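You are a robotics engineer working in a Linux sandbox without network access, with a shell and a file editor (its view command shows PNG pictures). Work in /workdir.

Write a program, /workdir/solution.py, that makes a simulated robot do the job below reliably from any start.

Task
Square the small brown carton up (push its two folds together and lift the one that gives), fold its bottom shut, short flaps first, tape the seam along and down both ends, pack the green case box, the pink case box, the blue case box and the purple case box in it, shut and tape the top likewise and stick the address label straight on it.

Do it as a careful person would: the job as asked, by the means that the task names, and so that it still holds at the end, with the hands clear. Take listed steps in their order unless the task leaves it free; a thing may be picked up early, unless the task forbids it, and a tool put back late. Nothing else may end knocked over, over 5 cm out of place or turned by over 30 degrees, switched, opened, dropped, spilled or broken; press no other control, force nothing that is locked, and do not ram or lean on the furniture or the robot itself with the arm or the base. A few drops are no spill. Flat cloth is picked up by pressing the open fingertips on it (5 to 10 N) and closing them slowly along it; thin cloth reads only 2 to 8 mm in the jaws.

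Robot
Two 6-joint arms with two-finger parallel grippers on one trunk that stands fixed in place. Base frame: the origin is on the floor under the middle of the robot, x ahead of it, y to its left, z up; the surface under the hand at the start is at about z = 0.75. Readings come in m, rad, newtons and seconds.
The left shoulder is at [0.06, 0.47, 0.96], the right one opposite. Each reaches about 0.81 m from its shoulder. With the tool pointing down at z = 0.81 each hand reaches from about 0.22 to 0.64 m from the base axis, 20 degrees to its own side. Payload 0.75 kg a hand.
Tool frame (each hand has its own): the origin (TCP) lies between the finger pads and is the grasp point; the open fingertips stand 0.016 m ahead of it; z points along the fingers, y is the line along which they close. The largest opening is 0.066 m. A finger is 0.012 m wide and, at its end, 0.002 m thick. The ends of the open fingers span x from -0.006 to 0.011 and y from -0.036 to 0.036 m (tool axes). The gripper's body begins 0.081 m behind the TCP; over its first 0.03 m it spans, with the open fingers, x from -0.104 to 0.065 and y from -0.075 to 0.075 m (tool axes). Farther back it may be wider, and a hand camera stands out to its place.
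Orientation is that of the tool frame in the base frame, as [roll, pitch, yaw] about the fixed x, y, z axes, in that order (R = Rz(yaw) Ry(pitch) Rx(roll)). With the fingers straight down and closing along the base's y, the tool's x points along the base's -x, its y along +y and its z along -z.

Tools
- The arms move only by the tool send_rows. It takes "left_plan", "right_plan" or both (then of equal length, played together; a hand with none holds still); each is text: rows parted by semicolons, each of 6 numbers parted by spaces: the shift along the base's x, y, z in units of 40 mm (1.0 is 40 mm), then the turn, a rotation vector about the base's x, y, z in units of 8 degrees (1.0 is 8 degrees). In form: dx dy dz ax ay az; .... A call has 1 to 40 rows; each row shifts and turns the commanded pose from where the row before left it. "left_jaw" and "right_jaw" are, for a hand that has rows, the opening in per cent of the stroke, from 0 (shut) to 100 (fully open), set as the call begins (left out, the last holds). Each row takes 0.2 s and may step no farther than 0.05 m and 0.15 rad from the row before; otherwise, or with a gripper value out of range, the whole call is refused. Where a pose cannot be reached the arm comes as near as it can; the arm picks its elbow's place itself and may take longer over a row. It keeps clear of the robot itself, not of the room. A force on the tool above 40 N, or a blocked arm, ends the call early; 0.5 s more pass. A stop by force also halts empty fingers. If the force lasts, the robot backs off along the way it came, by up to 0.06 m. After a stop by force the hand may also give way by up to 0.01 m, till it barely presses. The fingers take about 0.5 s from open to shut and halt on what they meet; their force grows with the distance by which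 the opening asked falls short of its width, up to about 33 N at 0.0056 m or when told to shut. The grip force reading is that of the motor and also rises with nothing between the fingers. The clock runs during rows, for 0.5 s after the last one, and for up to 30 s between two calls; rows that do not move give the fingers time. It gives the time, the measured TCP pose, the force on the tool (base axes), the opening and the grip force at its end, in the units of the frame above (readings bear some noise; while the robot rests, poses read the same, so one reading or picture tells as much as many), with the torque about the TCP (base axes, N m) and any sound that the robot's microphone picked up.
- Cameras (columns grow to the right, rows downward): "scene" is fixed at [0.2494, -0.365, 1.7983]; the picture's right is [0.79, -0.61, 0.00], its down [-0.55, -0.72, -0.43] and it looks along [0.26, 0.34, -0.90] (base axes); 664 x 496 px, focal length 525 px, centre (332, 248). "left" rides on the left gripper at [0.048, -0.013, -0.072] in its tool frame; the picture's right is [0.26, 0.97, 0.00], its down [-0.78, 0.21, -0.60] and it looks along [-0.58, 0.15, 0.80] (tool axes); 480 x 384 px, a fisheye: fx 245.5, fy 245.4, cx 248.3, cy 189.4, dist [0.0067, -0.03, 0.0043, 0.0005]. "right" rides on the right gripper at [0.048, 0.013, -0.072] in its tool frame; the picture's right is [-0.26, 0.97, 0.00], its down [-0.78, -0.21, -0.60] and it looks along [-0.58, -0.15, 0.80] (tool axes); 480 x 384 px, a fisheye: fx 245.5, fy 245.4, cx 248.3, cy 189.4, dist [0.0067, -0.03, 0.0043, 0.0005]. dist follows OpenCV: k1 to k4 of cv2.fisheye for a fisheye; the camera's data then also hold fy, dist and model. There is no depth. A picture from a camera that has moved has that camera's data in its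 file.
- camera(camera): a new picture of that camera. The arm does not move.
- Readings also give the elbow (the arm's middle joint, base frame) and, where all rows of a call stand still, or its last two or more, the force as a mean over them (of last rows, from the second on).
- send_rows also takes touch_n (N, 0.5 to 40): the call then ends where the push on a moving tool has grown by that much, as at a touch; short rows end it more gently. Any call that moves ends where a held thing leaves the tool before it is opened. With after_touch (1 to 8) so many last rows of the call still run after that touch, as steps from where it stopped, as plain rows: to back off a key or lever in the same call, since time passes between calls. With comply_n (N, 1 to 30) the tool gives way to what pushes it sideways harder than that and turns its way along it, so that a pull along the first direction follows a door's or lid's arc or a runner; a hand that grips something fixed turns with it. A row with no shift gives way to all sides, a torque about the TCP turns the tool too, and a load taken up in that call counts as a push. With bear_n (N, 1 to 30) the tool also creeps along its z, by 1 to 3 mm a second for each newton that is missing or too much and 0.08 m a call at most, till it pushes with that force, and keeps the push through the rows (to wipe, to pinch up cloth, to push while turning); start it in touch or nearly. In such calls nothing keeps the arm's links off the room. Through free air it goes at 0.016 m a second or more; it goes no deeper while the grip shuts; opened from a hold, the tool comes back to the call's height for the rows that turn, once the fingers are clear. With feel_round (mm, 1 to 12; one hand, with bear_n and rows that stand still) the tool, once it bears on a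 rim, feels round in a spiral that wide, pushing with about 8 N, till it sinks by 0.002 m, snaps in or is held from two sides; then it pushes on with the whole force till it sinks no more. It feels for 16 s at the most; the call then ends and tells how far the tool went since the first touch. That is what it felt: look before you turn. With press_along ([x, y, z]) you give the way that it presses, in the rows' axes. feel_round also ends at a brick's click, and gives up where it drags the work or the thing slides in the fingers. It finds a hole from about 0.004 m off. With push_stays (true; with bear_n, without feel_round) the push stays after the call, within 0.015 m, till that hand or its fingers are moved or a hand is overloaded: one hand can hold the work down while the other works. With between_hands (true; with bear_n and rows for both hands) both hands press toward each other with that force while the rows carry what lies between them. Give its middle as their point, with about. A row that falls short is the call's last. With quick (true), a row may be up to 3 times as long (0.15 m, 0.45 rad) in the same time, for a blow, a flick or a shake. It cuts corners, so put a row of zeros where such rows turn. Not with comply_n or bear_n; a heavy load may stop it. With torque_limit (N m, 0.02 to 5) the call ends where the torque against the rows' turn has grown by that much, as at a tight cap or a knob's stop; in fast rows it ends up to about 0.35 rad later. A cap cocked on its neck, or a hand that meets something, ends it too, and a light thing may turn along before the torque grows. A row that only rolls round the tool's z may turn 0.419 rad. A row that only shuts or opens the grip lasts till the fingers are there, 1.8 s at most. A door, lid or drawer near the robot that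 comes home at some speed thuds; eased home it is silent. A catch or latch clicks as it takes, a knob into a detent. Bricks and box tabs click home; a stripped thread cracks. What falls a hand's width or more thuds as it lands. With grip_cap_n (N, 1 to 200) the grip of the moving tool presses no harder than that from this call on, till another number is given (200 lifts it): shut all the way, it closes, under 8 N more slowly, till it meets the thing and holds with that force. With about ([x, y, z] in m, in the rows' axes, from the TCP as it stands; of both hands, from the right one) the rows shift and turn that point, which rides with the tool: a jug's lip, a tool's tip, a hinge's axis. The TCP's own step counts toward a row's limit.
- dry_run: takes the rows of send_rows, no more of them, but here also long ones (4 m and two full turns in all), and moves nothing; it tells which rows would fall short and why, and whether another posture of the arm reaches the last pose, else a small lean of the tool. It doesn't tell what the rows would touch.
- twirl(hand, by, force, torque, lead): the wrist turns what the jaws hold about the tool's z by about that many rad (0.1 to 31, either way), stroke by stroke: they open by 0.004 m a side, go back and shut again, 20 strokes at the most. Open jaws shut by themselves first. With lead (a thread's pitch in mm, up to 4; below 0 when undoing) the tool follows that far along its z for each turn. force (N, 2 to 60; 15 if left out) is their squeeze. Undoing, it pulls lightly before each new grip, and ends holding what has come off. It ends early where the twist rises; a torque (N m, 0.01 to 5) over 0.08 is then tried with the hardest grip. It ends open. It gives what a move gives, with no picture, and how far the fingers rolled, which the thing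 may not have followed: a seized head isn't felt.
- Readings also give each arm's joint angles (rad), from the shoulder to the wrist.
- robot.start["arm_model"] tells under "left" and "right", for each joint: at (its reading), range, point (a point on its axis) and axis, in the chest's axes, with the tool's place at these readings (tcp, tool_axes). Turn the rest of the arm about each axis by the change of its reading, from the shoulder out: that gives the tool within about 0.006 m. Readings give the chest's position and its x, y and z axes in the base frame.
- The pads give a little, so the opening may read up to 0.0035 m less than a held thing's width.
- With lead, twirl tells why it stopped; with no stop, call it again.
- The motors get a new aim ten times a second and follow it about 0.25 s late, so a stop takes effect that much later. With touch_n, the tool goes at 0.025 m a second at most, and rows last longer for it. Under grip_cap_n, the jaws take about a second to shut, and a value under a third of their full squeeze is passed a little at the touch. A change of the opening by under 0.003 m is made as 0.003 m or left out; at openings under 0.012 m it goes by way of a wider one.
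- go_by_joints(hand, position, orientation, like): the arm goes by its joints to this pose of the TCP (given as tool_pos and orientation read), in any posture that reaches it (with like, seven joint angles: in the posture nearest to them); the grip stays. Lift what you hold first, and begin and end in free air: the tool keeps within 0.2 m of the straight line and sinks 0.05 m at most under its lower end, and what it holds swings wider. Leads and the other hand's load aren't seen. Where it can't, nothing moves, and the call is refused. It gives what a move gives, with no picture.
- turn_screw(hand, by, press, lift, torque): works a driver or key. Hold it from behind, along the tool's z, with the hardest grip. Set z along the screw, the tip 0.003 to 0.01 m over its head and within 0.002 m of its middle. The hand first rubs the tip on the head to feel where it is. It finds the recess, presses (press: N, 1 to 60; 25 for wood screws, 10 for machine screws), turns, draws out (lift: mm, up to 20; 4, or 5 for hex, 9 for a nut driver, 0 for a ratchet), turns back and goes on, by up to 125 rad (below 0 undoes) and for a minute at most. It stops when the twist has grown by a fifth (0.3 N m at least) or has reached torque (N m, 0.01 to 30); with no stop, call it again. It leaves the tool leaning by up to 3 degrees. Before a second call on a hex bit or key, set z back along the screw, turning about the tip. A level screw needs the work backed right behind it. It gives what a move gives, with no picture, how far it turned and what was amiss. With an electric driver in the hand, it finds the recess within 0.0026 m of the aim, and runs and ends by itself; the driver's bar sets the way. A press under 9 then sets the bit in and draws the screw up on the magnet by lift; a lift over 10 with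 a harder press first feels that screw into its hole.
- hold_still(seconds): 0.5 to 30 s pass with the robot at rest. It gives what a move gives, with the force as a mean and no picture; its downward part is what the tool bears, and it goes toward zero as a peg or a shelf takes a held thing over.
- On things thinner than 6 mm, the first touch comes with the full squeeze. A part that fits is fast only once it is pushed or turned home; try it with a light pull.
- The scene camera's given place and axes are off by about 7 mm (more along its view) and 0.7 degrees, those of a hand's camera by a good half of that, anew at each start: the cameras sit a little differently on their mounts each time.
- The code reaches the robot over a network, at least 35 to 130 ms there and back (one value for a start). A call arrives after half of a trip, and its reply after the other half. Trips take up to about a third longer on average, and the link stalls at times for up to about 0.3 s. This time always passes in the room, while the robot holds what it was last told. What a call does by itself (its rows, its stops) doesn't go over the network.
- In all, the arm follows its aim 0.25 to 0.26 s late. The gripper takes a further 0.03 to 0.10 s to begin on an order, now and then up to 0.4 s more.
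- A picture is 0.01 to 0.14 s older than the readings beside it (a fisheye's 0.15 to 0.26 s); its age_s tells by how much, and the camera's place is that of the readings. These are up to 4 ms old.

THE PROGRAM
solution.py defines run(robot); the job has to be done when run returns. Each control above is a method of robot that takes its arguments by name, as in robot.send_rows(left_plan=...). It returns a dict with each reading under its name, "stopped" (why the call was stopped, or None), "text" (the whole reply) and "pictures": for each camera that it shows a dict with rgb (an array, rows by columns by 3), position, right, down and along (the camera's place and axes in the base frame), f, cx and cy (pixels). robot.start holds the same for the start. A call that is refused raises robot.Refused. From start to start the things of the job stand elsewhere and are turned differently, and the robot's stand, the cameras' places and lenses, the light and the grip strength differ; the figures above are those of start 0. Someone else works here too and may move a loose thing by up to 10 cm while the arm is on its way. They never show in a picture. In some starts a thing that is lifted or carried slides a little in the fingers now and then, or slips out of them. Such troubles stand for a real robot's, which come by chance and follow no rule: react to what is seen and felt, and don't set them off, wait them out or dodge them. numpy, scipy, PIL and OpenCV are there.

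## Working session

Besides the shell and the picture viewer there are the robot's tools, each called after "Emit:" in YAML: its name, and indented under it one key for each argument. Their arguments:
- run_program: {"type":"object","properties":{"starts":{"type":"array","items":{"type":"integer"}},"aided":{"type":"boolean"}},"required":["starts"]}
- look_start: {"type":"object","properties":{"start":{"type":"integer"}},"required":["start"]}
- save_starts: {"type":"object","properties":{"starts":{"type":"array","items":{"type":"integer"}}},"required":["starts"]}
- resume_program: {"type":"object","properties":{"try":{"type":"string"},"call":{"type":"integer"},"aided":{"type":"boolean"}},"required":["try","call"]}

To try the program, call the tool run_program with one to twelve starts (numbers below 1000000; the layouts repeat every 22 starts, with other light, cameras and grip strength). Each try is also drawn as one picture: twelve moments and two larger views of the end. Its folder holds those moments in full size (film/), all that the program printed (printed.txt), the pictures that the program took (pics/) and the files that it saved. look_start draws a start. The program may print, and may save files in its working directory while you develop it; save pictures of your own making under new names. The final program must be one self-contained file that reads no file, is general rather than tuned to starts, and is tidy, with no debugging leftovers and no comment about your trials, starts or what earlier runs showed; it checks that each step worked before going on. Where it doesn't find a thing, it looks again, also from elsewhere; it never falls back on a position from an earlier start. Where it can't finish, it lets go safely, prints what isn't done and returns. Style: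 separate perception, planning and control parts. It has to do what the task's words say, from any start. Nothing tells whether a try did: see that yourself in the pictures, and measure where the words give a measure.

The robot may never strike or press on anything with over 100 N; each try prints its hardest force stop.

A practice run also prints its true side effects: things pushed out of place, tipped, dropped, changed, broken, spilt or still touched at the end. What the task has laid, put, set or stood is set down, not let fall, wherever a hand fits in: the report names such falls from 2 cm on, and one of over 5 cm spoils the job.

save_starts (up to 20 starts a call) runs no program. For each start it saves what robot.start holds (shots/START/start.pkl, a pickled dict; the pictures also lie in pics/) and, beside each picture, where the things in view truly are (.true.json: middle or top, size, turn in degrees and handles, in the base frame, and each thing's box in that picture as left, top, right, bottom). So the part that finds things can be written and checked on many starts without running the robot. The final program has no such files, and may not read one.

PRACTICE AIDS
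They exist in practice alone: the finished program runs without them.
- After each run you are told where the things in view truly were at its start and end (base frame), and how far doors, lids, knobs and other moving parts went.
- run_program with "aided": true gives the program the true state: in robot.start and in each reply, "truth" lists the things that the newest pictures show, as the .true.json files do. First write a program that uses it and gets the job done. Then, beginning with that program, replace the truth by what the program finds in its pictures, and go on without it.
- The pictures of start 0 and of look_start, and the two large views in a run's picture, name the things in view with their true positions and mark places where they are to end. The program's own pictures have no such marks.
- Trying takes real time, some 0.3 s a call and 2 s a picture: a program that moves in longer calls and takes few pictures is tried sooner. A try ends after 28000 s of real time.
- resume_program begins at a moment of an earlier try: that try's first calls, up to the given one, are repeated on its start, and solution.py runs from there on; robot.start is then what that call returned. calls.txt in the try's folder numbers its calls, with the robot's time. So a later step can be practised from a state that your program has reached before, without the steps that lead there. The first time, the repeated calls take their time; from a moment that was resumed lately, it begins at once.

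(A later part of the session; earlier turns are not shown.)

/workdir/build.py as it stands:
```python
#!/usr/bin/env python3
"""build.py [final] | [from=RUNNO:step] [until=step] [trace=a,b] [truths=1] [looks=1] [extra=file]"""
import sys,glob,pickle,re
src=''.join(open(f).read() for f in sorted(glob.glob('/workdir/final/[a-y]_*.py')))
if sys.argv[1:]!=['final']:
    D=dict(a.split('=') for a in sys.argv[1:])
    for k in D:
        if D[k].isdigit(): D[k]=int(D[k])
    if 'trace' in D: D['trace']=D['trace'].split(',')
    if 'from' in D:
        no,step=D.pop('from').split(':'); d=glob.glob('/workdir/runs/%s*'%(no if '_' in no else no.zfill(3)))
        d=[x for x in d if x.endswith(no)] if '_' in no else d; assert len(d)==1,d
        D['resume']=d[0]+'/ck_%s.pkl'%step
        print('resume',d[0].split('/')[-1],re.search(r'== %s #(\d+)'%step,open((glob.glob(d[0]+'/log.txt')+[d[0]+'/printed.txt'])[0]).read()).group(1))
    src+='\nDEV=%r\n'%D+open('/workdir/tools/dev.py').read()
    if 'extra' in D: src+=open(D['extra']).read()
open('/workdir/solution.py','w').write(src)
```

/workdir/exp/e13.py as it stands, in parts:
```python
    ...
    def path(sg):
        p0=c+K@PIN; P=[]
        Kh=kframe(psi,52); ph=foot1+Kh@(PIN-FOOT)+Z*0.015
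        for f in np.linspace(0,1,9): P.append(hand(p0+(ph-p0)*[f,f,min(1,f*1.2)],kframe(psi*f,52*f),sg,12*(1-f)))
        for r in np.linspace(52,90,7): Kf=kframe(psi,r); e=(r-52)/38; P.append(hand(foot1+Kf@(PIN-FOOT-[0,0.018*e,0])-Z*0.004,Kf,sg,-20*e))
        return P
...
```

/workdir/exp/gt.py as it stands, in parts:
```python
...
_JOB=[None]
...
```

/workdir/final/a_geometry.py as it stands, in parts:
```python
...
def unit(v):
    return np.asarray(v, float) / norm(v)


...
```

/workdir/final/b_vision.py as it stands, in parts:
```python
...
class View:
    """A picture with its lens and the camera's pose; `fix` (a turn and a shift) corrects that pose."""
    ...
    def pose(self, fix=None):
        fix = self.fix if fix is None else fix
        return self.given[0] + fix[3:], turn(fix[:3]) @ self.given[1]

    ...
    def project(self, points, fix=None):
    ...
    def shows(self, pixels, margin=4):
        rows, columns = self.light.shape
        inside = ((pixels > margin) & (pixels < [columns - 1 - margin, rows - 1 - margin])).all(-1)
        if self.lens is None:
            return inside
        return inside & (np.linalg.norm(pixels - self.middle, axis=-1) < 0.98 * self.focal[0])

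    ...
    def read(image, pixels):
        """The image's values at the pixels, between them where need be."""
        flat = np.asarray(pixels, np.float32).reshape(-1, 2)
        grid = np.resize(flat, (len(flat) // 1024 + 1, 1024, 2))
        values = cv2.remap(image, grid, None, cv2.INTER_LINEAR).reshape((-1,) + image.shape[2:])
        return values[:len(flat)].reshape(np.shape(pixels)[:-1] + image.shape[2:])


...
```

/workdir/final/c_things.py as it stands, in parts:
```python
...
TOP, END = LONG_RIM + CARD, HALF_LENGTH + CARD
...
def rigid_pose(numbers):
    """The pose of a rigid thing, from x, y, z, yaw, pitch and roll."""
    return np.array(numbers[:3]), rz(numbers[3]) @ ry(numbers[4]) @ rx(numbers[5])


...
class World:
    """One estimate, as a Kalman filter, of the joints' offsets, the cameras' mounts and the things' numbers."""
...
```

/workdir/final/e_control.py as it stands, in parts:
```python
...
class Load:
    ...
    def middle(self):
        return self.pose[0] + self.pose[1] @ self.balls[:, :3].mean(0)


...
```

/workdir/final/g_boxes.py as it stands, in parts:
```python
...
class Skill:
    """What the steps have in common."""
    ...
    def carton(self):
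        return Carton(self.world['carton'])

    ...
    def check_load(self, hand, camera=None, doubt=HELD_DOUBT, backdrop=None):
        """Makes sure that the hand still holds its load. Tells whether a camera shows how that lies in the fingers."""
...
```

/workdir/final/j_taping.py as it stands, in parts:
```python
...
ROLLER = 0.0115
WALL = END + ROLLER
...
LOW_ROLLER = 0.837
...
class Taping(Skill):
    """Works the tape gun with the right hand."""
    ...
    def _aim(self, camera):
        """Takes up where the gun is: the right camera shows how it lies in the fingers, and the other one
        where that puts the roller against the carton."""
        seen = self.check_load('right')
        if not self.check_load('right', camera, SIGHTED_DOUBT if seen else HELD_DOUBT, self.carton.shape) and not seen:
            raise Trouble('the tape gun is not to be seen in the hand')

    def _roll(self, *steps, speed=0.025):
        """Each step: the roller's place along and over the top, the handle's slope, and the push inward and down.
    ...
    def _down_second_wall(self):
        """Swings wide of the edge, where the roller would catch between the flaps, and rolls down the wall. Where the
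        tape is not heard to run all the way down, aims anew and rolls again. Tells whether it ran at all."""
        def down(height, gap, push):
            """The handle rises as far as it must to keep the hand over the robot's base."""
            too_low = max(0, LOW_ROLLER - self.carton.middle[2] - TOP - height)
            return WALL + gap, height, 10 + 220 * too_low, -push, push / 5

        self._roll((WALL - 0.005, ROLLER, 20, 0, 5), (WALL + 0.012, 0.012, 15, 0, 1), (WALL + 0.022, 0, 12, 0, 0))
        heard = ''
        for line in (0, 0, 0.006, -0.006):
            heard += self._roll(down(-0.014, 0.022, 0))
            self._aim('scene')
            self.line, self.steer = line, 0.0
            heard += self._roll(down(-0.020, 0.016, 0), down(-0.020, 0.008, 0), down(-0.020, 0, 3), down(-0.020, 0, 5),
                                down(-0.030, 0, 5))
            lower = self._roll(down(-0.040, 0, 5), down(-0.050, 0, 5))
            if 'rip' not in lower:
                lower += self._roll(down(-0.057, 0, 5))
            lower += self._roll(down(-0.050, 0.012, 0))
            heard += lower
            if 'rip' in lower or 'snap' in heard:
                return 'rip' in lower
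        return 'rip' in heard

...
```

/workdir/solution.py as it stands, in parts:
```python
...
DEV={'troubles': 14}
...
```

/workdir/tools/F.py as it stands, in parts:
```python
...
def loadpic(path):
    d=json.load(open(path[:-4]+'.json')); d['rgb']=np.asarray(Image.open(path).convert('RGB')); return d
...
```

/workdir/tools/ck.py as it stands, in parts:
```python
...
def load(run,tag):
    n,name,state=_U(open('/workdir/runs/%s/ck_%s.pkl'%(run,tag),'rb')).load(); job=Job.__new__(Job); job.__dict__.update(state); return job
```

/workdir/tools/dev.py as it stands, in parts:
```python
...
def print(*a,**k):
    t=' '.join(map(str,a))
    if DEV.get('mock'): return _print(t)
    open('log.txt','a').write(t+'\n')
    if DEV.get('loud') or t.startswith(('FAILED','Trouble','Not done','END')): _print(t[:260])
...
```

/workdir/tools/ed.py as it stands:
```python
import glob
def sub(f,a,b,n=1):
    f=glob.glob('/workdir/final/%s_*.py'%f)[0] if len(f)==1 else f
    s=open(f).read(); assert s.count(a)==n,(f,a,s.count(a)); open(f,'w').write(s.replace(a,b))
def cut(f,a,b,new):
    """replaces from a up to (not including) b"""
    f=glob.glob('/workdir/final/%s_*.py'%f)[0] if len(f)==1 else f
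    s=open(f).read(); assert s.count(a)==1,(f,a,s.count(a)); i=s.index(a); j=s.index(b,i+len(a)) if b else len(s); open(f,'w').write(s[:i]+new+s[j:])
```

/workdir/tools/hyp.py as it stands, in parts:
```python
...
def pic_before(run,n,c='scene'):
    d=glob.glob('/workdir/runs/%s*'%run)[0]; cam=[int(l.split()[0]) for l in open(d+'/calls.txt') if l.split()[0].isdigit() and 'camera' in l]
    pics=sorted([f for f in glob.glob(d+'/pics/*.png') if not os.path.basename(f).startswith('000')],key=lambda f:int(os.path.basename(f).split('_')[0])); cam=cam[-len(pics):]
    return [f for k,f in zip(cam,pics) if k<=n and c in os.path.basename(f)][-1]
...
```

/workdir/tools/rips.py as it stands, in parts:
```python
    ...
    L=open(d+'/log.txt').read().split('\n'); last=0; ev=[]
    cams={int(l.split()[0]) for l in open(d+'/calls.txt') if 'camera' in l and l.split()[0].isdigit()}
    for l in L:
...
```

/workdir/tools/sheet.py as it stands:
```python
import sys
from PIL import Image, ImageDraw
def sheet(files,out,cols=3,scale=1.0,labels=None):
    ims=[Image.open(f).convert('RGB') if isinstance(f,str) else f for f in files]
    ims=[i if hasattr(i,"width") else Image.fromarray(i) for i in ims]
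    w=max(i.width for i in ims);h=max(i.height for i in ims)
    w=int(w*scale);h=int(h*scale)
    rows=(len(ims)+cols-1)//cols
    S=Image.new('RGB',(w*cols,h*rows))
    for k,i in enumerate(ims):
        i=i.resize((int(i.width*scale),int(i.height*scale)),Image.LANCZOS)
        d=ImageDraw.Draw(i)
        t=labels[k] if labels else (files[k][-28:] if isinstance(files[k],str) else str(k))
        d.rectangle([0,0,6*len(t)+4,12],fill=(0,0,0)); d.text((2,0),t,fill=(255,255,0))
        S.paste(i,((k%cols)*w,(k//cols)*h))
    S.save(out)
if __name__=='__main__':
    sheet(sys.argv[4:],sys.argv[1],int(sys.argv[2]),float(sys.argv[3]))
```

View /workdir/view/a.png

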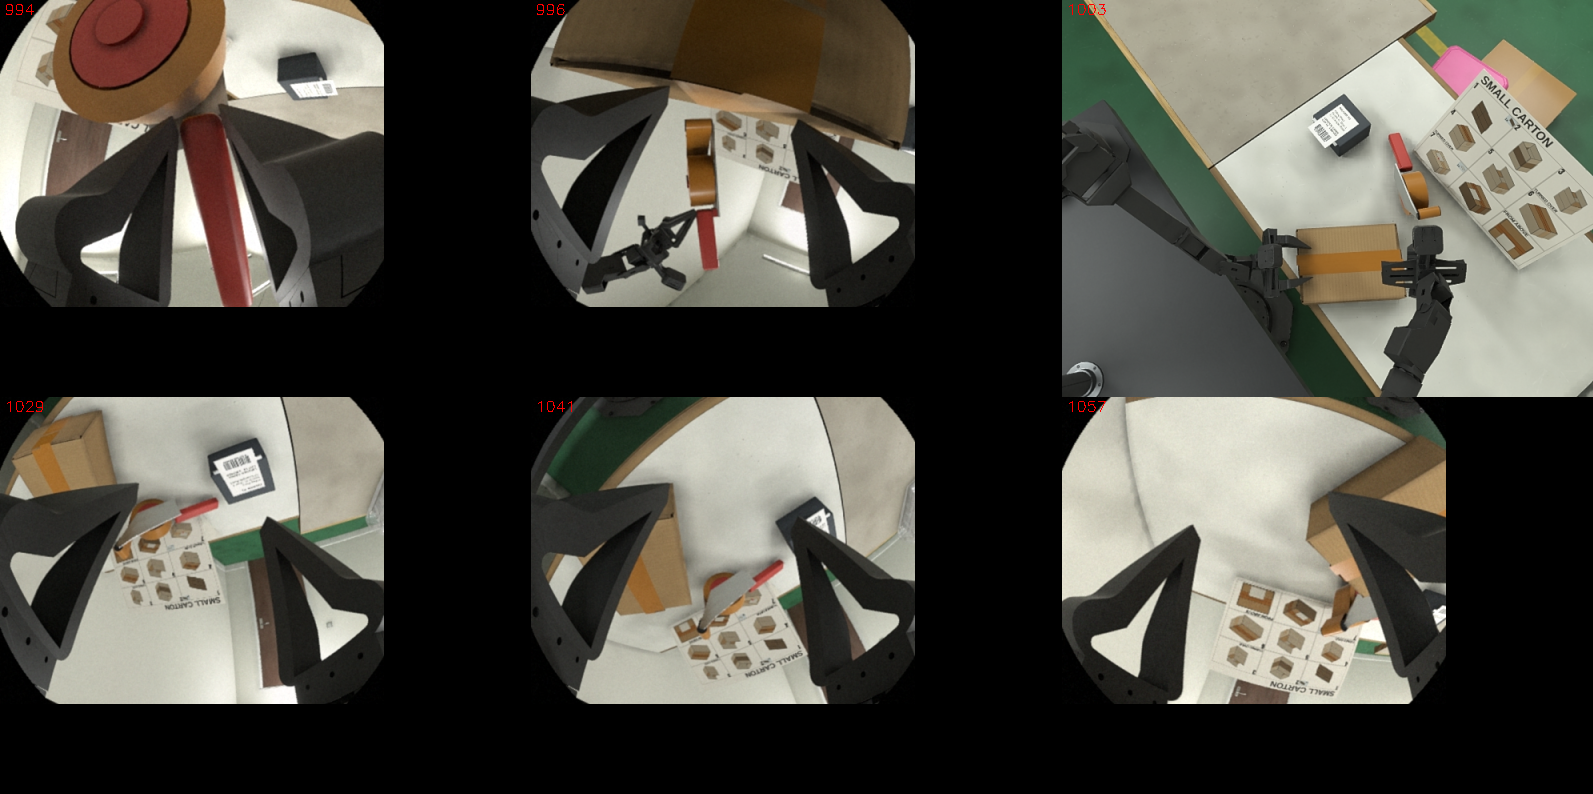

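```bash
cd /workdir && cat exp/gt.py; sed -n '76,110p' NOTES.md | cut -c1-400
```

```text
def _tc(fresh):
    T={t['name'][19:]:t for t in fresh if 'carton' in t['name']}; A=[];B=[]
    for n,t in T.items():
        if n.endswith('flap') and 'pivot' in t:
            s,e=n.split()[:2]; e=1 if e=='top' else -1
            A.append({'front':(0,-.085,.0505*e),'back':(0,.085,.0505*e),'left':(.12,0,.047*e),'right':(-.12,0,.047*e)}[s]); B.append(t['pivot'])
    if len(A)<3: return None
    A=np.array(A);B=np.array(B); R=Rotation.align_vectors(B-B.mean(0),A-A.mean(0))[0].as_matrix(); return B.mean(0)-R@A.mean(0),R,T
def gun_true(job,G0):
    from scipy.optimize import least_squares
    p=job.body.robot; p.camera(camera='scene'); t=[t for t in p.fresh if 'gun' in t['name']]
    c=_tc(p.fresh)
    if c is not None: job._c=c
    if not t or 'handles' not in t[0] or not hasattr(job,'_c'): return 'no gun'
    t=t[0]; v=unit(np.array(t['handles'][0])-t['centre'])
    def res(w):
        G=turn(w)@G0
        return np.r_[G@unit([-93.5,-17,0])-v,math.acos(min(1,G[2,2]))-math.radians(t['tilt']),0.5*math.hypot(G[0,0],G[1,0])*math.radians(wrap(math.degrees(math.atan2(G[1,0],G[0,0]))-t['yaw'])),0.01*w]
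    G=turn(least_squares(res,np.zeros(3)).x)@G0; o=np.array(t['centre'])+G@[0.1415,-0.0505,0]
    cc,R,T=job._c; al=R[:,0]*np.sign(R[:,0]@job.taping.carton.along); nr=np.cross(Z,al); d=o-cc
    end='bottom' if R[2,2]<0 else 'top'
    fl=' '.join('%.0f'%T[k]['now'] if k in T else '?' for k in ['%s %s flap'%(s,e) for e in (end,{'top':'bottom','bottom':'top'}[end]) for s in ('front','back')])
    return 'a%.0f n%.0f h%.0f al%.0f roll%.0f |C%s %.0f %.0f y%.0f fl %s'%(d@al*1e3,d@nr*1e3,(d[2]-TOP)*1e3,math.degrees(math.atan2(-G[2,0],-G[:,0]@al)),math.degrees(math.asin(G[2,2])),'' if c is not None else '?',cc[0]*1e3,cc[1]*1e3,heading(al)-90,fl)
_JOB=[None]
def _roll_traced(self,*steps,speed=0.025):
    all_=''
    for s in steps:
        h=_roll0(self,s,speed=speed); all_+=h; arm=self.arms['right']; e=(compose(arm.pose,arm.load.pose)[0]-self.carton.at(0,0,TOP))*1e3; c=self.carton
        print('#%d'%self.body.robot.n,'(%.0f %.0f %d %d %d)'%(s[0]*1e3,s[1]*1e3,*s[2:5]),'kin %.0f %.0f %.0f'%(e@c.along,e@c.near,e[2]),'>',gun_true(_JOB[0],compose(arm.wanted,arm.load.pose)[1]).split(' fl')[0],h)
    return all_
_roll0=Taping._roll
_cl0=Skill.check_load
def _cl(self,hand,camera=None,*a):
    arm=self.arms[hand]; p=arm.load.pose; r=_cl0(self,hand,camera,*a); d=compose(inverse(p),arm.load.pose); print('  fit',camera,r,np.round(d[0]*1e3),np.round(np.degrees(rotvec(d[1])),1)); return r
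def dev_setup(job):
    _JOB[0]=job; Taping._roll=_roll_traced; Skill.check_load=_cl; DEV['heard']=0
```

```bash
cd /workdir && cat > exp/gt2.py <<'EOF'
exec(GT) if 0 else None
_dsw=Taping._down_second_wall
def _d(self):
    Taping._roll=_roll_traced; Skill.check_load=_cl
    try: return _dsw(self)
    finally: Taping._roll=_roll0; Skill.check_load=_cl0
def dev_setup(job):
    _JOB[0]=job; Taping._down_second_wall=_d; DEV['heard']=0
EOF
cat exp/gt.py > /tmp/gt2.py; tail -n +2 exp/gt2.py >> /tmp/gt2.py; ./build.py from=112_start67:gun2 until=top_tape extra=/tmp/gt2.py
```

```text
resume 112_start67 700
```

Emit:
resume_program:
  try: "112_start67"
  call: 700
  aided: true

```text
start 67: the program ran to its end; ended at 1512 s after 146 calls; force stops 0; side effects: order gun is still touched; picture: runs/113_start67/film.png
truly, at the start (base frame, m): green case box middle [0.346, 0.102, 0.769], turned -41.0 degrees; small brown carton inside top [0.435, -0.085, 0.838], turned -90.0 degrees; pink case box middle [0.376, 0.24, 0.769], turned 170.0 degrees; blue case box middle [0.487, 0.139, 0.769], turned 90.0 degrees; purple case box middle [0.692, -0.273, 0.769], turned -83.0 degrees; address label middle [0.625, 0.16, 0.825], turned -90.0 degrees; small brown carton left bottom flap middle [0.39, -0.05, 0.759], turned to 0.0 degrees (shut 90.0, open 0.0); small brown carton front bottom flap middle [0.386, -0.085, 0.752], turned to 0.0 degrees (shut 90.0, open 0.0); small brown carton back bottom flap middle [0.386, -0.255, 0.762], turned to 0.0 degrees (shut 90.0, open 0.0); small brown carton left wall middle [0.48, -0.05, 0.759], turned to 2.0 degrees (shut 90.0, open 0.0); small brown carton back wall middle [0.48, -0.255, 0.762], turned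 to 178.0 degrees (shut 90.0, open 0.0); label feeder middle [0.651, 0.16, 0.787], turned -90.0 degrees; small brown carton left top flap middle [0.57, -0.05, 0.759], turned to 0.0 degrees (shut 90.0, open 0.0)
truly, at the end (base frame, m): small brown carton middle [0.476, -0.082, 0.802], turned -34.0 degrees; address label middle [0.625, 0.16, 0.825], turned -90.0 degrees; red tape gun middle [0.153, 0.038, 1.026], turned -34.0 degrees; small brown carton left wall middle [0.329, -0.087, 0.802], turned to 87.8 degrees (shut 90.0, open 0.0); small brown carton left top flap middle [0.365, -0.11, 0.849], turned to 90.0 degrees (shut 90.0, open 0.0); small brown carton left bottom flap middle [0.365, -0.11, 0.755], turned to 89.7 degrees (shut 90.0, open 0.0); small brown carton front top flap middle [0.451, -0.118, 0.853], turned to 90.3 degrees (shut 90.0, open 0.0); small brown carton back top flap middle [0.407, -0.193, 0.853], turned to 90.1 degrees (shut 90.0, open 0.0)
truly, parts that move: small brown carton left bottom flap turns from 90 (shut) to 0 (open) degrees: 0 at the start, 0 to 137.9 on the way, 89.7 at the end; small brown carton front bottom flap turns from 90 (shut) to 0 (open) degrees: 0 at the start, 0 to 90.3 on the way, 90 at the end; small brown carton back bottom flap turns from 90 (shut) to 0 (open) degrees: 0 at the start, -6 to 90.3 on the way, 90 at the end; small brown carton left wall turns from 90 (shut) to 0 (open) degrees: 2 at the start, 2 to 135 on the way, 87.8 at the end; small brown carton back wall turns from 90 (shut) to 0 (open) degrees: 178 at the start, 45 to 178 on the way, 92.2 at the end; small brown carton left top flap turns from 90 (shut) to 0 (open) degrees: 0 at the start, 0 to 127.8 on the way, 90 at the end; small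 brown carton front top flap turns from 90 (shut) to 0 (open) degrees: 0 at the start, -1.3 to 90.3 on the way, 90.3 at the end; small brown carton back top flap turns from 90 (shut) to 0 (open) degrees: 0 at the start, -0.6 to 90.3 on the way, 90.1 at the end
```

```bash
cd /workdir && ls runs | tail -3 && cat runs/113_start67/log.txt | cut -c1-150
```

```text
112_start76
112_start86
113_start67
#738 (130 12 20 0 5) kin 136 1 -5 > a137 n-2 h-10 al22 roll-2 |C 429 -155 y56 
#740 (147 12 15 0 1) kin 148 1 7 > a148 n-3 h4 al17 roll-2 |C 429 -155 y56 
#742 (157 0 12 0 0) kin 157 -1 -1 > a155 n-5 h-1 al13 roll-2 |C 429 -155 y56 
#744 (157 -14 10 0 0) kin 157 -2 -14 > a155 n-5 h-15 al11 roll-2 |C 429 -155 y56 
  fit None True [ 3. -2. -6.] [-0.1  2.7 -0.7]
  fit scene True [0. 0. 5.] [ 1.1 -2.2  0.1]
#750 (151 -20 10 0 0) kin 152 -2 -20 > a154 n-4 h-21 al11 roll-1 |C 429 -155 y56 
#752 (143 -20 10 0 0) kin 143 0 -21 > a145 n-1 h-21 al11 roll0 |C 429 -155 y56 
#754 (135 -20 10 -3 0) kin 133 1 -23 > a136 n-2 h-22 al11 roll0 |C 429 -155 y56 rip
#756 (135 -20 10 -5 1) kin 133 1 -22 > a136 n-0 h-22 al11 roll-0 |C 429 -155 y56 
#758 (135 -30 11 -5 1) kin 134 0 -30 > a135 n-3 h-28 al12 roll0 |C 429 -155 y56 
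#760 (135 -40 14 -5 1) kin 134 -1 -40 > a136 n-4 h-40 al15 roll-1 |C 429 -155 y56 
#762 (135 -50 16 -5 1) kin 133 -1 -50 > a134 n-3 h-49 al17 roll0 |C 429 -155 y56 
#764 (135 -57 17 -5 1) kin 133 -0 -56 > a135 n-2 h-56 al19 roll-0 |C 429 -155 y56 
#766 (147 -50 16 0 0) kin 147 -0 -50 > a149 n-4 h-49 al18 roll-1 |C 429 -155 y56 
#768 (157 -14 10 0 0) kin 157 0 -15 > a153 n-6 h-15 al11 roll-1 |C 429 -155 y56 
  fit None True [  6.   0. -11.] [0.8 3.8 0. ]
  fit scene True [-1.  1.  6.] [-0.2 -2.4  0.2]
#774 (151 -20 10 0 0) kin 150 -2 -20 > a152 n-5 h-20 al11 roll-0 |C 429 -155 y56 
#776 (143 -20 10 0 0) kin 144 -0 -21 > a146 n-4 h-22 al11 roll0 |C 429 -155 y56 
#778 (135 -20 10 -3 0) kin 133 1 -23 > a136 n-1 h-24 al11 roll0 |C 429 -155 y56 
#780 (135 -20 10 -5 1) kin 133 0 -23 > a135 n-2 h-25 al11 roll0 |C 429 -155 y56 
#782 (135 -30 11 -5 1) kin 133 -0 -31 > a135 n-2 h-33 al13 roll0 |C 429 -155 y56 
#784 (135 -40 14 -5 1) kin 133 -0 -39 > a135 n-2 h-40 al14 roll0 |C 429 -155 y56 
#786 (135 -50 16 -5 1) kin 132 1 -49 > a136 n-2 h-51 al18 roll0 |C 429 -155 y56 
#788 (135 -57 17 -5 1) kin 133 0 -56 > a136 n-3 h-58 al19 roll0 |C 429 -155 y56 
#790 (147 -50 16 0 0) kin 146 -1 -50 > a148 n-4 h-51 al18 roll-0 |C 429 -155 y56 
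#792 (157 -14 10 0 0) kin 157 1 -15 > a160 n-3 h-16 al12 roll0 |C 429 -155 y56 
  fit None True [-0. -1. -6.] [ 0.4  2.2 -0.4]
  fit scene True [-0.  1.  4.] [-0.  -1.8  0.2]
#798 (151 -20 10 0 0) kin 152 5 -19 > a154 n2 h-21 al11 roll0 |C 429 -155 y56 
#800 (143 -20 10 0 0) kin 145 6 -22 > a146 n3 h-22 al11 roll0 |C 429 -155 y56 
#802 (135 -20 10 -3 0) kin 134 7 -23 > a135 n6 h-24 al11 roll1 |C 429 -155 y56 
#804 (135 -20 10 -5 1) kin 133 7 -23 > a135 n6 h-24 al11 roll1 |C 429 -155 y56 
#806 (135 -30 11 -5 1) kin 134 7 -32 > a135 n6 h-34 al13 roll1 |C 429 -155 y56 
#808 (135 -40 14 -5 1) kin 134 6 -41 > a135 n5 h-43 al15 roll1 |C 429 -155 y56 
#810 (135 -50 16 -5 1) kin 133 7 -51 > a135 n6 h-51 al17 roll1 |C 429 -155 y56 
#812 (135 -57 17 -5 1) kin 132 5 -57 > a135 n5 h-58 al19 roll1 |C 429 -155 y56 
#814 (147 -50 16 0 0) kin 146 5 -49 > a148 n3 h-50 al17 roll0 |C 429 -155 y56 
#816 (157 -14 10 0 0) kin 156 5 -15 > a158 n3 h-17 al11 roll0 |C 429 -155 y56 
  fit None True [ 0. -2. -2.] [-0.4  0.9 -0.5]
  fit scene True [-0.  0.  1.] [ 0.6 -0.7  0.1]
#822 (151 -20 10 0 0) kin 151 -6 -21 > a153 n-6 h-21 al11 roll1 |C 429 -155 y56 
#824 (143 -20 10 0 0) kin 142 -7 -21 > a144 n-7 h-20 al10 roll1 |C 429 -155 y56 
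#826 (135 -20 10 -3 0) kin 134 -6 -23 > a135 n-6 h-24 al11 roll1 |C 429 -155 y56 
#828 (135 -20 10 -5 1) kin 133 -6 -24 > a135 n-6 h-24 al11 roll1 |C 429 -155 y56 
#830 (135 -30 11 -5 1) kin 133 -7 -33 > a136 n-6 h-33 al13 roll1 |C 429 -155 y56 
#832 (135 -40 14 -5 1) kin 134 -6 -41 > a135 n-7 h-41 al14 roll1 |C 429 -155 y56 
#834 (135 -50 16 -5 1) kin 133 -6 -52 > a136 n-6 h-51 al17 roll1 |C 429 -155 y56 
#836 (135 -57 17 -5 1) kin 134 -5 -57 > a135 n-5 h-56 al18 roll1 |C 429 -155 y56 
#838 (147 -50 16 0 0) kin 147 -6 -50 > a149 n-5 h-49 al17 roll1 |C 429 -155 y56 
    est [ 430 -161  804] yaw 55.2 roll 0 sh 2.1 up [90 90 90 89]
    tru [ 429 -155  802] yaw 55.6 t [ 0. -0.  1.] th [87.8] bot 90 ? ? ? top 90 90 ? 90
== top_tape #846 t1512
```

```bash
cd /workdir && ls runs/112_start67/look*.pkl | head -30 | xargs -n1 basename | tr '\n' ' '; cat tools/F.py | head -30; cat tools/ck.py
```

```text
look005.pkl look008.pkl look011.pkl look014.pkl look017.pkl look020.pkl look024.pkl look027.pkl look030.pkl look033.pkl look036.pkl look038.pkl look041.pkl look042.pkl look044.pkl look053.pkl look057.pkl look058.pkl look062.pkl look071.pkl look074.pkl look075.pkl look077.pkl look086.pkl look089.pkl look097.pkl look1016.pkl look1019.pkl look1022.pkl look1023.pkl import sys,json,pickle,glob,os,time
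sys.path.insert(0,'/workdir/tools')
for f in sorted(glob.glob('/workdir/final/[a-y]_*.py')): exec(compile(open(f).read(),f,'exec'))
from PIL import Image
from sheet import sheet
np.set_printoptions(precision=4,suppress=True,linewidth=170)
def loadpic(path):
    d=json.load(open(path[:-4]+'.json')); d['rgb']=np.asarray(Image.open(path).convert('RGB')); return d
def truth(s):
    T={}
    for k in (s%22,s%22+22,s):
      for c in ['scene','left','right']:
        f=f'/workdir/shots/{k}/pics/000_{c}.true.json'
        if os.path.exists(f):
          for t in json.load(open(f))['things']: T[t['name']]=t
    return T
def true_numbers(T):
    o={}; t=T['small brown carton inside']; c=np.array(t['top'])+rz(t['yaw']+90)@[0.045,-0.085,0]; o['carton']=np.array([c[0],c[1],0,t['yaw']+90,-90,-88]+[0]*8)
    for c in COLOURS:
        t=T.get(c+' case box')
        if t: o[c]=np.array([*t['centre'],t['yaw'],0,0,.054])
    t=T.get('address label')
    if t: o['feeder']=np.array([*(np.array(t['centre'])+rz(t['yaw']+90)@[.026,0,0])[:2],TABLE,t['yaw']+90,0,0])
    t=T.get('red tape gun')
    if t: o['gun']=np.array([*(np.array(t['centre'])+rz(t['yaw'])@[.1415,-.0505,0]),t['yaw'],0,0])
    return o
def overlay(view,shape,fix=None,scale=2,img=None,sp=0.006):
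    fix=view.fix if fix is None else fix
    if img is None: img=cv2.resize(view.rgb,None,fx=scale,fy=scale,interpolation=cv2.INTER_CUBIC)
    e=Edges(view,shape,fix,sp); uv=(view.project(e.points(shape),fix)+0.5)*scale-0.5
"""helper: job=load('110_start64','peel') from a checkpoint, with the current code"""
exec(open('/workdir/tools/F.py').read())
class _U(pickle.Unpickler):
    def persistent_load(s,k): return None if k in ('robot','none') else globals()[k[6:]]
def load(run,tag):
    n,name,state=_U(open('/workdir/runs/%s/ck_%s.pkl'%(run,tag),'rb')).load(); job=Job.__new__(Job); job.__dict__.update(state); return job
```

```bash
cd /workdir && cat > /tmp/nose.py <<'EOF'
exec(open('/workdir/tools/F.py').read())
ims=[]
for run in ('112_start67','112_start70','112_start74'):
  d='/workdir/runs/'+run
  cam=[int(l.split()[0]) for l in open(d+'/calls.txt') if l.split()[0].isdigit() and 'camera' in l]
  pics=sorted([f for f in glob.glob(d+'/pics/*.png') if not os.path.basename(f).startswith('000')],key=lambda f:int(os.path.basename(f).split('_')[0])); cam=cam[-len(pics):]
  best=None
  for f in sorted(glob.glob(d+'/look0[0-3]*.pkl')):
    W,given,fix,camera,_=pickle.load(open(f,'rb'))
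    if camera!='right' or 'gun' not in W['things']: continue
    w=World(); w.__dict__.update(W); n=int(f[-7:-4]); v=View(loadpic(pics[cam.index(n)]),given); v.fix=fix
    G=rigid_pose(w['gun']); s=unit(v.pose()[0]-G[0])
    if v.shows(v.project(G[0]),40) and (best is None or s[2]>best[0]): best=(s[2],v,G,n)
  _,v,G,n=best; print(run,n,best[0])
  xs,ys=np.meshgrid(np.arange(-.12,.05,.0004),np.arange(.09,-.04,-.0004))
  P=G[0]+np.stack([xs,ys,0*xs+.026],-1)@G[1].T
  im=cv2.remap(v.rgb,v.project(P).astype(np.float32),None,cv2.INTER_CUBIC)[...,::-1].copy()
  for x in range(-120,50,20): cv2.line(im,(int((x+120)*2.5),0),(int((x+120)*2.5),8 if x else 400),(0,0,255),1)
  for y in range(-40,90,20): cv2.line(im,(0,int((90-y)*2.5)),(8 if y else 500,int((90-y)*2.5)),(0,0,255),1)
  ims.append(im)
cv2.imwrite('/workdir/view/a.png',np.hstack(ims))
EOF
python3 /tmp/nose.py
```

```text
112_start67 24 0.761317221316987
112_start70 24 0.7429053076394749
112_start74 24 0.8254620651290936
```

View /workdir/view/a.png

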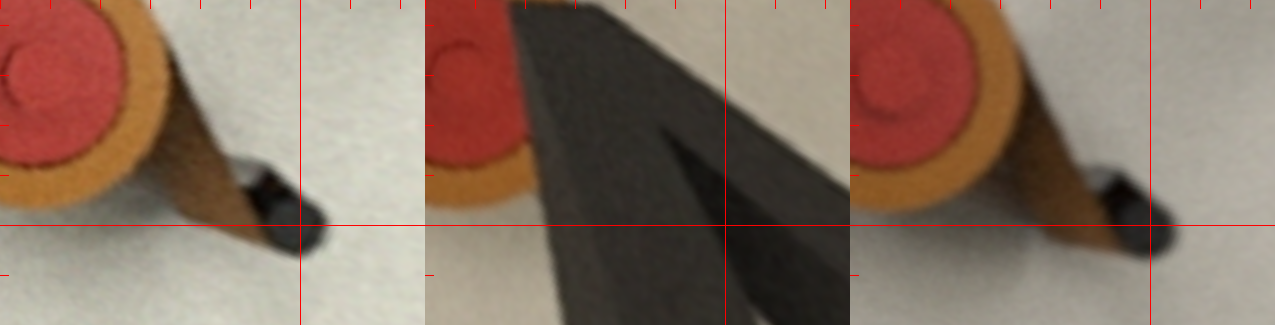

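```bash
cd /workdir && cat exp/gt.py > /tmp/gt3.py; cat >> /tmp/gt3.py <<'EOF'
def _d(self):
    Taping._roll=_roll_traced; Skill.check_load=_cl
    def down(height, gap, push, slope=None):
        too_low = max(0, LOW_ROLLER - self.carton.middle[2] - TOP - height)
        return WALL + gap, height, 10 + 220 * too_low if slope is None else slope, -push, push / 5
    self._roll((WALL - 0.005, ROLLER, 20, 0, 5), (WALL + 0.012, 0.012, 15, 0, 1), (WALL + 0.022, 0, 12, 0, 0))
    self._roll(down(-0.014, 0.022, 0)); self._aim('scene'); self.line, self.steer = 0, 0.0
    self._roll(down(-0.020, 0.016, 0), down(-0.020, 0.008, 0), down(-0.020, 0, 3), down(-0.020, 0, 5), down(-0.030, 0, 5))
    for st in DEV['steps']:
        h=self._roll(down(*st)); print('      F',self.body.robot.last['right_contact_force'],'gap',self.arms['right'].gap)
        if 'rip' in h: break
    raise _End
def dev_setup(job):
    _JOB[0]=job; Taping._down_second_wall=_d; DEV['heard']=0
EOF
cp /tmp/gt3.py /tmp/gt3a.py; cat >> /tmp/gt3a.py <<'EOF'
DEV['steps']=[(-.04,0,5),(-.05,0,5),(-.05,0,7),(-.05,0,9),(-.042,0,9),(-.042,0,5),(-.042,0,5,10),(-.042,0,5,6),(-.042,0,5,2),(-.05,0,5,6),(-.05,0,8,6),(-.05,0,12,10)]
EOF
./build.py from=112_start67:gun2 until=top_tape extra=/tmp/gt3a.py
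```

```text
resume 112_start67 700
```

Emit:
resume_program:
  try: "112_start67"
  call: 700
  aided: true

```text
start 67: the program ran to its end; ended at 1457 s after 66 calls; force stops 0; side effects: order carton front top is still touched; order gun is still touched; picture: runs/114_start67/film.png
truly, at the start (base frame, m): green case box middle [0.346, 0.102, 0.769], turned -41.0 degrees; small brown carton inside top [0.435, -0.085, 0.838], turned -90.0 degrees; pink case box middle [0.376, 0.24, 0.769], turned 170.0 degrees; blue case box middle [0.487, 0.139, 0.769], turned 90.0 degrees; purple case box middle [0.692, -0.273, 0.769], turned -83.0 degrees; address label middle [0.625, 0.16, 0.825], turned -90.0 degrees; small brown carton left bottom flap middle [0.39, -0.05, 0.759], turned to 0.0 degrees (shut 90.0, open 0.0); small brown carton front bottom flap middle [0.386, -0.085, 0.752], turned to 0.0 degrees (shut 90.0, open 0.0); small brown carton back bottom flap middle [0.386, -0.255, 0.762], turned to 0.0 degrees (shut 90.0, open 0.0); small brown carton left wall middle [0.48, -0.05, 0.759], turned to 2.0 degrees (shut 90.0, open 0.0); small brown carton back wall middle [0.48, -0.255, 0.762], turned to 178.0 degrees (shut 90.0, open 0.0); label feeder middle [0.651, 0.16, 0.787], turned -90.0 degrees; small brown carton left top flap middle [0.57, -0.05, 0.759], turned to 0.0 degrees (shut 90.0, open 0.0)
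truly, at the end (base frame, m): small brown carton middle [0.476, -0.082, 0.802], turned -34.0 degrees; address label middle [0.625, 0.16, 0.825], turned -90.0 degrees; small brown carton front top flap middle [0.451, -0.117, 0.853], turned to 90.3 degrees (shut 90.0, open 0.0); red tape gun middle [0.219, -0.012, 0.897], turned -33.0 degrees; small brown carton left top flap middle [0.365, -0.11, 0.849], turned to 90.0 degrees (shut 90.0, open 0.0); small brown carton right top flap middle [0.493, -0.201, 0.849], turned to 90.0 degrees (shut 90.0, open 0.0); small brown carton back top flap middle [0.407, -0.193, 0.853], turned to 90.2 degrees (shut 90.0, open 0.0); small brown carton front bottom flap middle [0.451, -0.117, 0.752], turned to 90.0 degrees (shut 90.0, open 0.0); small brown carton left bottom flap middle [0.365, -0.11, 0.755], turned to 89.7 degrees (shut 90.0, open 0.0); small brown carton left wall middle [0.329, -0.087, 0.802], turned to 87.8 degrees (shut 90.0, open 0.0); small brown carton right wall middle [0.53, -0.224, 0.802], turned to 87.8 degrees (shut 90.0, open 0.0); small brown carton back wall middle [0.383, -0.229, 0.802], turned to 92.2 degrees (shut 90.0, open 0.0); label feeder middle [0.651, 0.16, 0.787], turned -90.0 degrees; leaflet middle [0.869, -0.22, 0.883], turned -90.0 degrees
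truly, parts that move: small brown carton left bottom flap turns from 90 (shut) to 0 (open) degrees: 0 at the start, 0 to 89.7 on the way, 89.7 at the end; small brown carton front bottom flap turns from 90 (shut) to 0 (open) degrees: 0 at the start, 0 to 90 on the way, 90 at the end; small brown carton back bottom flap turns from 90 (shut) to 0 (open) degrees: 0 at the start, 0 to 0 on the way, 0 at the end; small brown carton left wall turns from 90 (shut) to 0 (open) degrees: 2 at the start, 2 to 87.8 on the way, 87.8 at the end; small brown carton back wall turns from 90 (shut) to 0 (open) degrees: 178 at the start, 92.2 to 178 on the way, 92.2 at the end; small brown carton left top flap turns from 90 (shut) to 0 (open) degrees: 0 at the start, 0 to 90.1 on the way, 90 at the end; small brown carton front top flap turns from 90 (shut) to 0 (open) degrees: 53.1 at the start, 53.1 to 90.3 on the way, 90.3 at the end; small brown carton back top flap turns from 90 (shut) to 0 (open) degrees: 51.8 at the start, 51.8 to 90.3 on the way, 90.2 at the end
```

```bash
cd /workdir && tail -n +7 runs/114_start67/log.txt | cut -c1-150
```

```text
#751 (151 -20 10 0 0) kin 151 -2 -18 > a154 n-4 h-19 al12 roll-0 |C 429 -155 y56 
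#753 (143 -20 10 0 0) kin 144 0 -20 > a145 n-2 h-20 al11 roll1 |C 429 -155 y56 
#755 (135 -20 10 -3 0) kin 133 2 -22 > a135 n1 h-23 al11 roll1 |C 429 -155 y56 
#757 (135 -20 10 -5 1) kin 133 1 -22 > a135 n-1 h-23 al12 roll1 |C 429 -155 y56 
#759 (135 -30 11 -5 1) kin 133 -1 -30 > a135 n-2 h-31 al13 roll1 |C 429 -155 y56 
#761 (135 -40 14 -5 1) kin 133 -0 -39 > a135 n-1 h-39 al15 roll1 |C 429 -155 y56 
      F [-5.4, 13.1, -10.8] gap 0.0218
#763 (135 -50 16 -5 1) kin 133 -1 -48 > a135 n-3 h-49 al18 roll1 |C 429 -155 y56 
      F [-6.1, 13.1, -9.4] gap 0.0218
#765 (135 -50 16 -7 1) kin 133 -0 -50 > a135 n-2 h-51 al18 roll1 |C 429 -155 y56 rip
      F [-5.6, 10.9, -8.7] gap 0.0218
```

```bash
cd /workdir && python3 - <<'EOF'
import sys; sys.path.insert(0,'/workdir/tools')
from ed import *
cut('j',"        for line in (0, 0, 0.006, -0.006):","            heard += lower","""        for line, push in ((0, 8), (0, 10), (0.005, 12), (-0.005, 12)):
            heard += self._roll(down(-0.014, 0.022, 0))
            self._aim('scene')
            self.line, self.steer = line, 0.0
            heard += self._roll(down(-0.020, 0.016, 0), down(-0.020, 0.008, 0), down(-0.020, 0, 3),
                                down(-0.020, 0, push), down(-0.030, 0, push))
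            lower = self._roll(down(-0.040, 0, push), down(-0.050, 0, push))
            if 'rip' not in lower:
                lower += self._roll(down(-0.057, 0, push + 1.5))
            lower += self._roll(down(-0.050, 0.012, 0))
""")
sub('j',"""tape is not heard to run all the way down, aims anew and rolls again. Tells whether it ran at all.""","""tape is not heard to run all the way down, aims anew and presses harder. Tells whether it ran at all.""")
EOF
cp /tmp/gt2.py /tmp/gt4.py; cat >> /tmp/gt4.py <<'EOF'
def _d(self):
    Taping._roll=_roll_traced; Skill.check_load=_cl
    r=_dsw(self); print('escalate')
    def down(height, gap, push):
        too_low = max(0, LOW_ROLLER - self.carton.middle[2] - TOP - height)
        return WALL + gap, height, 10 + 220 * too_low, -push, push / 5
    self._roll(down(-.02,.012,0),down(-.02,0,3),down(-.02,0,10),down(-.02,0,12),down(-.035,0,12),down(-.05,0,12),down(-.057,0,13.5),down(-.05,.012,0))
    Skill.check_load(self,'right'); raise _End
EOF
./build.py from=112_start68:gun until=bottom_tape extra=/tmp/gt4.py
```

```text
resume 112_start68 299
```

Emit:
resume_program:
  try: "112_start68"
  call: 299
  aided: true

```text
start 68: the program ran to its end; ended at 707 s after 161 calls; force stops 0; side effects: order carton back bottom is still touched; order gun is still touched; picture: runs/115_start68/film.png
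truly, at the start (base frame, m): small brown carton middle [0.47, -0.055, 0.752], turned -107.0 degrees; green case box middle [0.392, 0.154, 0.769], turned 98.0 degrees; small brown carton inside top [0.427, -0.042, 0.838], turned -107.0 degrees; pink case box middle [0.309, 0.292, 0.769], turned 46.0 degrees; blue case box middle [0.506, 0.171, 0.769], turned 63.0 degrees; purple case box middle [0.628, -0.281, 0.769], turned 67.0 degrees; address label middle [0.65, 0.155, 0.825], turned -60.0 degrees; small brown carton back bottom flap middle [0.331, -0.191, 0.762], turned to 0.0 degrees (shut 90.0, open 0.0); small brown carton back wall middle [0.421, -0.218, 0.762], turned to 178.0 degrees (shut 90.0, open 0.0); small brown carton front bottom flap middle [0.38, -0.028, 0.752], turned to 0.0 degrees (shut 90.0, open 0.0); small brown carton left bottom flap middle [0.394, 0.004, 0.759], turned to 0.0 degrees (shut 90.0, open 0.0); small brown carton left wall middle [0.48, -0.022, 0.759], turned to 2.0 degrees (shut 90.0, open 0.0); small brown carton back top flap middle [0.511, -0.245, 0.762], turned to 0.0 degrees (shut 90.0, open 0.0); small brown carton front top flap middle [0.56, -0.082, 0.752], turned to 0.0 degrees (shut 90.0, open 0.0); small brown carton left top flap middle [0.566, -0.048, 0.759], turned to 0.0 degrees (shut 90.0, open 0.0); label feeder middle [0.673, 0.168, 0.787], turned -60.0 degrees
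truly, at the end (base frame, m): small brown carton middle [0.389, -0.231, 0.886], turned -33.0 degrees; green case box middle [0.469, 0.565, 0.769], turned -167.0 degrees; small brown carton inside top [0.437, -0.159, 0.931], turned -33.0 degrees; pink case box middle [0.401, 0.445, 0.769], turned -4.0 degrees; blue case box middle [0.541, 0.446, 0.769], turned 178.0 degrees; purple case box middle [0.329, 0.565, 0.769], turned -161.0 degrees; address label middle [0.65, 0.155, 0.825], turned -60.0 degrees; small brown carton back bottom flap middle [0.466, -0.126, 0.937], turned to 90.3 degrees (shut 90.0, open 0.0); small brown carton back wall middle [0.49, -0.09, 0.886], turned to 92.2 degrees (shut 90.0, open 0.0); red tape gun middle [0.211, 0.005, 0.956], turned -35.0 degrees; small brown carton left bottom flap middle [0.373, -0.119, 0.933], turned to 90.0 degrees (shut 90.0, open 0.0); small brown carton right bottom flap middle [0.506, -0.203, 0.933], turned to 90.0 degrees (shut 90.0, open 0.0); small brown carton front bottom flap middle [0.413, -0.195, 0.937], turned to 90.1 degrees (shut 90.0, open 0.0); small brown carton left wall middle [0.338, -0.093, 0.886], turned to 87.8 degrees (shut 90.0, open 0.0); small brown carton right wall middle [0.541, -0.228, 0.886], turned to 87.8 degrees (shut 90.0, open 0.0); small brown carton back top flap middle [0.49, -0.09, 0.793], turned to 0.3 degrees (shut 90.0, open 0.0)
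truly, parts that move: small brown carton back bottom flap turns from 90 (shut) to 0 (open) degrees: 0 at the start, -4.2 to 90.3 on the way, 90.3 at the end; small brown carton back wall turns from 90 (shut) to 0 (open) degrees: 178 at the start, 45 to 178 on the way, 92.2 at the end; small brown carton front bottom flap turns from 90 (shut) to 0 (open) degrees: 0 at the start, 0 to 90.3 on the way, 90.1 at the end; small brown carton left bottom flap turns from 90 (shut) to 0 (open) degrees: 0 at the start, 0 to 136.8 on the way, 90 at the end; small brown carton left wall turns from 90 (shut) to 0 (open) degrees: 2 at the start, 2 to 135 on the way, 87.8 at the end; small brown carton back top flap turns from 90 (shut) to 0 (open) degrees: 0 at the start, 0 to 1.6 on the way, 0.3 at the end; small brown carton front top flap turns from 90 (shut) to 0 (open) degrees: 0 at the start, 0 to 1.7 on the way, 0.2 at the end; small brown carton left top flap turns from 90 (shut) to 0 (open) degrees: 0 at the start, 0 to 0 on the way, 0 at the end
```

```bash
cd /workdir && tail -n +5 runs/115_start68/log.txt | cut -c1-150; ./build.py from=112_start67:gun2 until=top_tape extra=/tmp/gt4.py
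```

```text
  fit None True [-1. -7. -1.] [ 0.2  0.6 -2.2]
  fit scene True [-0.  2.  5.] [ 0.1 -2.5  0.7]
#353 (151 -20 10 0 0) kin 148 -1 -27 > a155 n2 h-34 al12 roll-0 |C 437 -156 y54 
#355 (143 -20 10 0 0) kin 141 -1 -27 > a147 n2 h-34 al12 roll0 |C 437 -156 y54 
#357 (135 -20 10 -3 0) kin 131 1 -28 > a137 n4 h-35 al12 roll0 |C 437 -156 y54 
#359 (135 -20 10 -8 1) kin 130 0 -29 > a137 n3 h-37 al12 roll0 |C 437 -156 y54 rip
#361 (135 -30 10 -8 1) kin 130 0 -39 > a137 n3 h-46 al12 roll0 |C 437 -156 y54 rip
#363 (135 -40 10 -8 1) kin 129 1 -48 > a136 n5 h-55 al12 roll0 |C 437 -156 y54 
#365 (135 -50 10 -8 1) kin 129 0 -60 > a137 n6 h-69 al13 roll-0 |C 437 -156 y54 
#367 (135 -57 10 -9 1) kin 127 -0 -65 > a137 n9 h-76 al13 roll-0 |C 437 -156 y54 
#369 (147 -50 10 0 0) kin 144 -1 -56 > a153 n8 h-66 al13 roll-1 |C 437 -156 y54 
#371 (157 -14 10 0 0) kin 155 -1 -20 > a162 n7 h-32 al13 roll-1 |C 437 -156 y54 
  fit None True [-1. -7. -1.] [ 1.3  0.5 -2.1]
  fit scene True [-1.  2.  7.] [ 0.2 -2.9  0.7]
#377 (151 -20 10 0 0) kin 149 -0 -27 > a154 n2 h-33 al11 roll1 |C 437 -156 y54 
#379 (143 -20 10 0 0) kin 141 -2 -26 > a147 n2 h-33 al11 roll1 |C 437 -156 y54 
#381 (135 -20 10 -3 0) kin 130 1 -28 > a136 n2 h-34 al11 roll1 |C 437 -156 y54 
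#383 (135 -20 10 -10 2) kin 129 1 -29 > a136 n3 h-36 al12 roll0 |C 437 -156 y54 rip
#385 (135 -30 10 -10 2) kin 128 0 -38 > a136 n7 h-47 al12 roll-0 |C 437 -156 y54 rip
#387 (135 -40 10 -10 2) kin 127 1 -49 > a135 n8 h-59 al13 roll0 |C 437 -156 y54 
#389 (135 -50 10 -10 2) kin 127 1 -60 > a135 n8 h-70 al13 roll0 |C 437 -156 y54 
#391 (135 -57 10 -11 2) kin 126 1 -68 > a136 n8 h-80 al13 roll0 |C 437 -156 y54 
#393 (147 -50 10 0 0) kin 144 -3 -54 > a156 n6 h-68 al14 roll-1 |C 437 -156 y54 
#395 (157 -14 10 0 0) kin 154 -2 -21 > a164 n8 h-35 al13 roll-1 |C 437 -156 y54 
  fit None True [ -3. -10.  -1.] [ 1.3  0.6 -3. ]
  fit scene True [-1.  4.  7.] [ 0.2 -2.9  1.2]
#401 (151 -20 10 0 0) kin 150 4 -27 > a155 n7 h-36 al12 roll1 |C 437 -156 y54 
#403 (143 -20 10 0 0) kin 141 5 -26 > a146 n5 h-34 al12 roll1 |C 437 -156 y54 
#405 (135 -20 10 -3 0) kin 131 4 -29 > a136 n5 h-36 al12 roll0 |C 437 -156 y54 
#407 (135 -20 10 -12 2) kin 128 6 -31 > a136 n8 h-44 al14 roll0 |C 437 -156 y54 rip
#409 (135 -30 10 -12 2) kin 127 7 -41 > a137 n10 h-57 al15 roll0 |C 437 -156 y54 
#411 (135 -40 10 -12 2) kin 127 6 -51 > a135 n10 h-64 al14 roll-0 |C 437 -156 y54 
#413 (135 -50 10 -12 2) kin 127 5 -61 > a136 n11 h-77 al15 roll-0 |C 437 -156 y54 
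#415 (135 -57 10 -13 2) kin 126 6 -69 > a137 n10 h-85 al15 roll-0 |C 437 -156 y54 
#417 (147 -50 10 0 0) kin 144 2 -55 > a153 n7 h-69 al14 roll-1 |C 437 -156 y54 
#419 (157 -14 10 0 0) kin 155 3 -22 > a165 n8 h-38 al15 roll-1 |C 437 -156 y54 
  fit None True [ -2. -12.  -3.] [ 0.7  1.4 -3.6]
  fit scene True [-3.  1.  6.] [ 0.6 -2.9  0.3]
#425 (151 -20 10 0 0) kin 149 -7 -26 > a154 n-6 h-32 al12 roll0 |C 437 -156 y54 
#427 (143 -20 10 0 0) kin 141 -6 -26 > a144 n-4 h-32 al11 roll0 |C 437 -156 y54 
#429 (135 -20 10 -3 0) kin 134 -6 -29 > a138 n-4 h-35 al12 roll0 |C 438 -157 y54 
#431 (135 -20 10 -12 2) kin 128 -3 -30 > a135 n-4 h-35 al11 roll-0 |C 440 -160 y56 rip
#433 (135 -30 10 -12 2) kin 128 -2 -41 > a135 n-2 h-48 al11 roll-0 |C 440 -160 y56 rip
#435 (135 -40 10 -12 2) kin 127 -4 -51 > a136 n-4 h-56 al11 roll1 |C 440 -160 y56 
#437 (135 -50 10 -12 2) kin 128 -5 -60 > a136 n-4 h-67 al12 roll1 |C 440 -160 y56 
#439 (135 -57 10 -13 2) kin 127 -6 -68 > a136 n-6 h-74 al12 roll0 |C 440 -160 y56 
#441 (147 -50 10 0 0) kin 145 -7 -56 > a153 n-4 h-63 al12 roll-0 |C 440 -160 y56 
escalate
#443 (147 -20 10 0 0) kin 145 -4 -28 > a152 n-4 h-34 al11 roll-0 |C 440 -160 y56 
#445 (135 -20 10 -3 0) kin 129 -3 -29 > a137 n-2 h-34 al11 roll-0 |C 440 -160 y56 
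#447 (135 -20 10 -10 2) kin 127 -4 -30 > a137 n-4 h-37 al12 roll0 |C 440 -160 y56 rip
#449 (135 -20 10 -12 2) kin 127 -4 -30 > a135 n-4 h-36 al11 roll0 |C 440 -160 y56 
#451 (135 -35 10 -12 2) kin 127 -4 -45 > a136 n-4 h-52 al12 roll-0 |C 440 -160 y56 rip
#453 (135 -50 10 -12 2) kin 127 -7 -61 > a136 n-7 h-67 al12 roll0 |C 440 -160 y56 
#455 (135 -57 10 -13 2) kin 127 -7 -68 > a136 n-5 h-74 al12 roll-0 |C 440 -160 y56 
#457 (147 -50 10 0 0) kin 145 -6 -55 > a153 n-6 h-61 al11 roll0 |C 440 -160 y56 
  fit None True [ 2. -3. -1.] [-0.4  1.4 -0.9]
resume 112_start67 700
```

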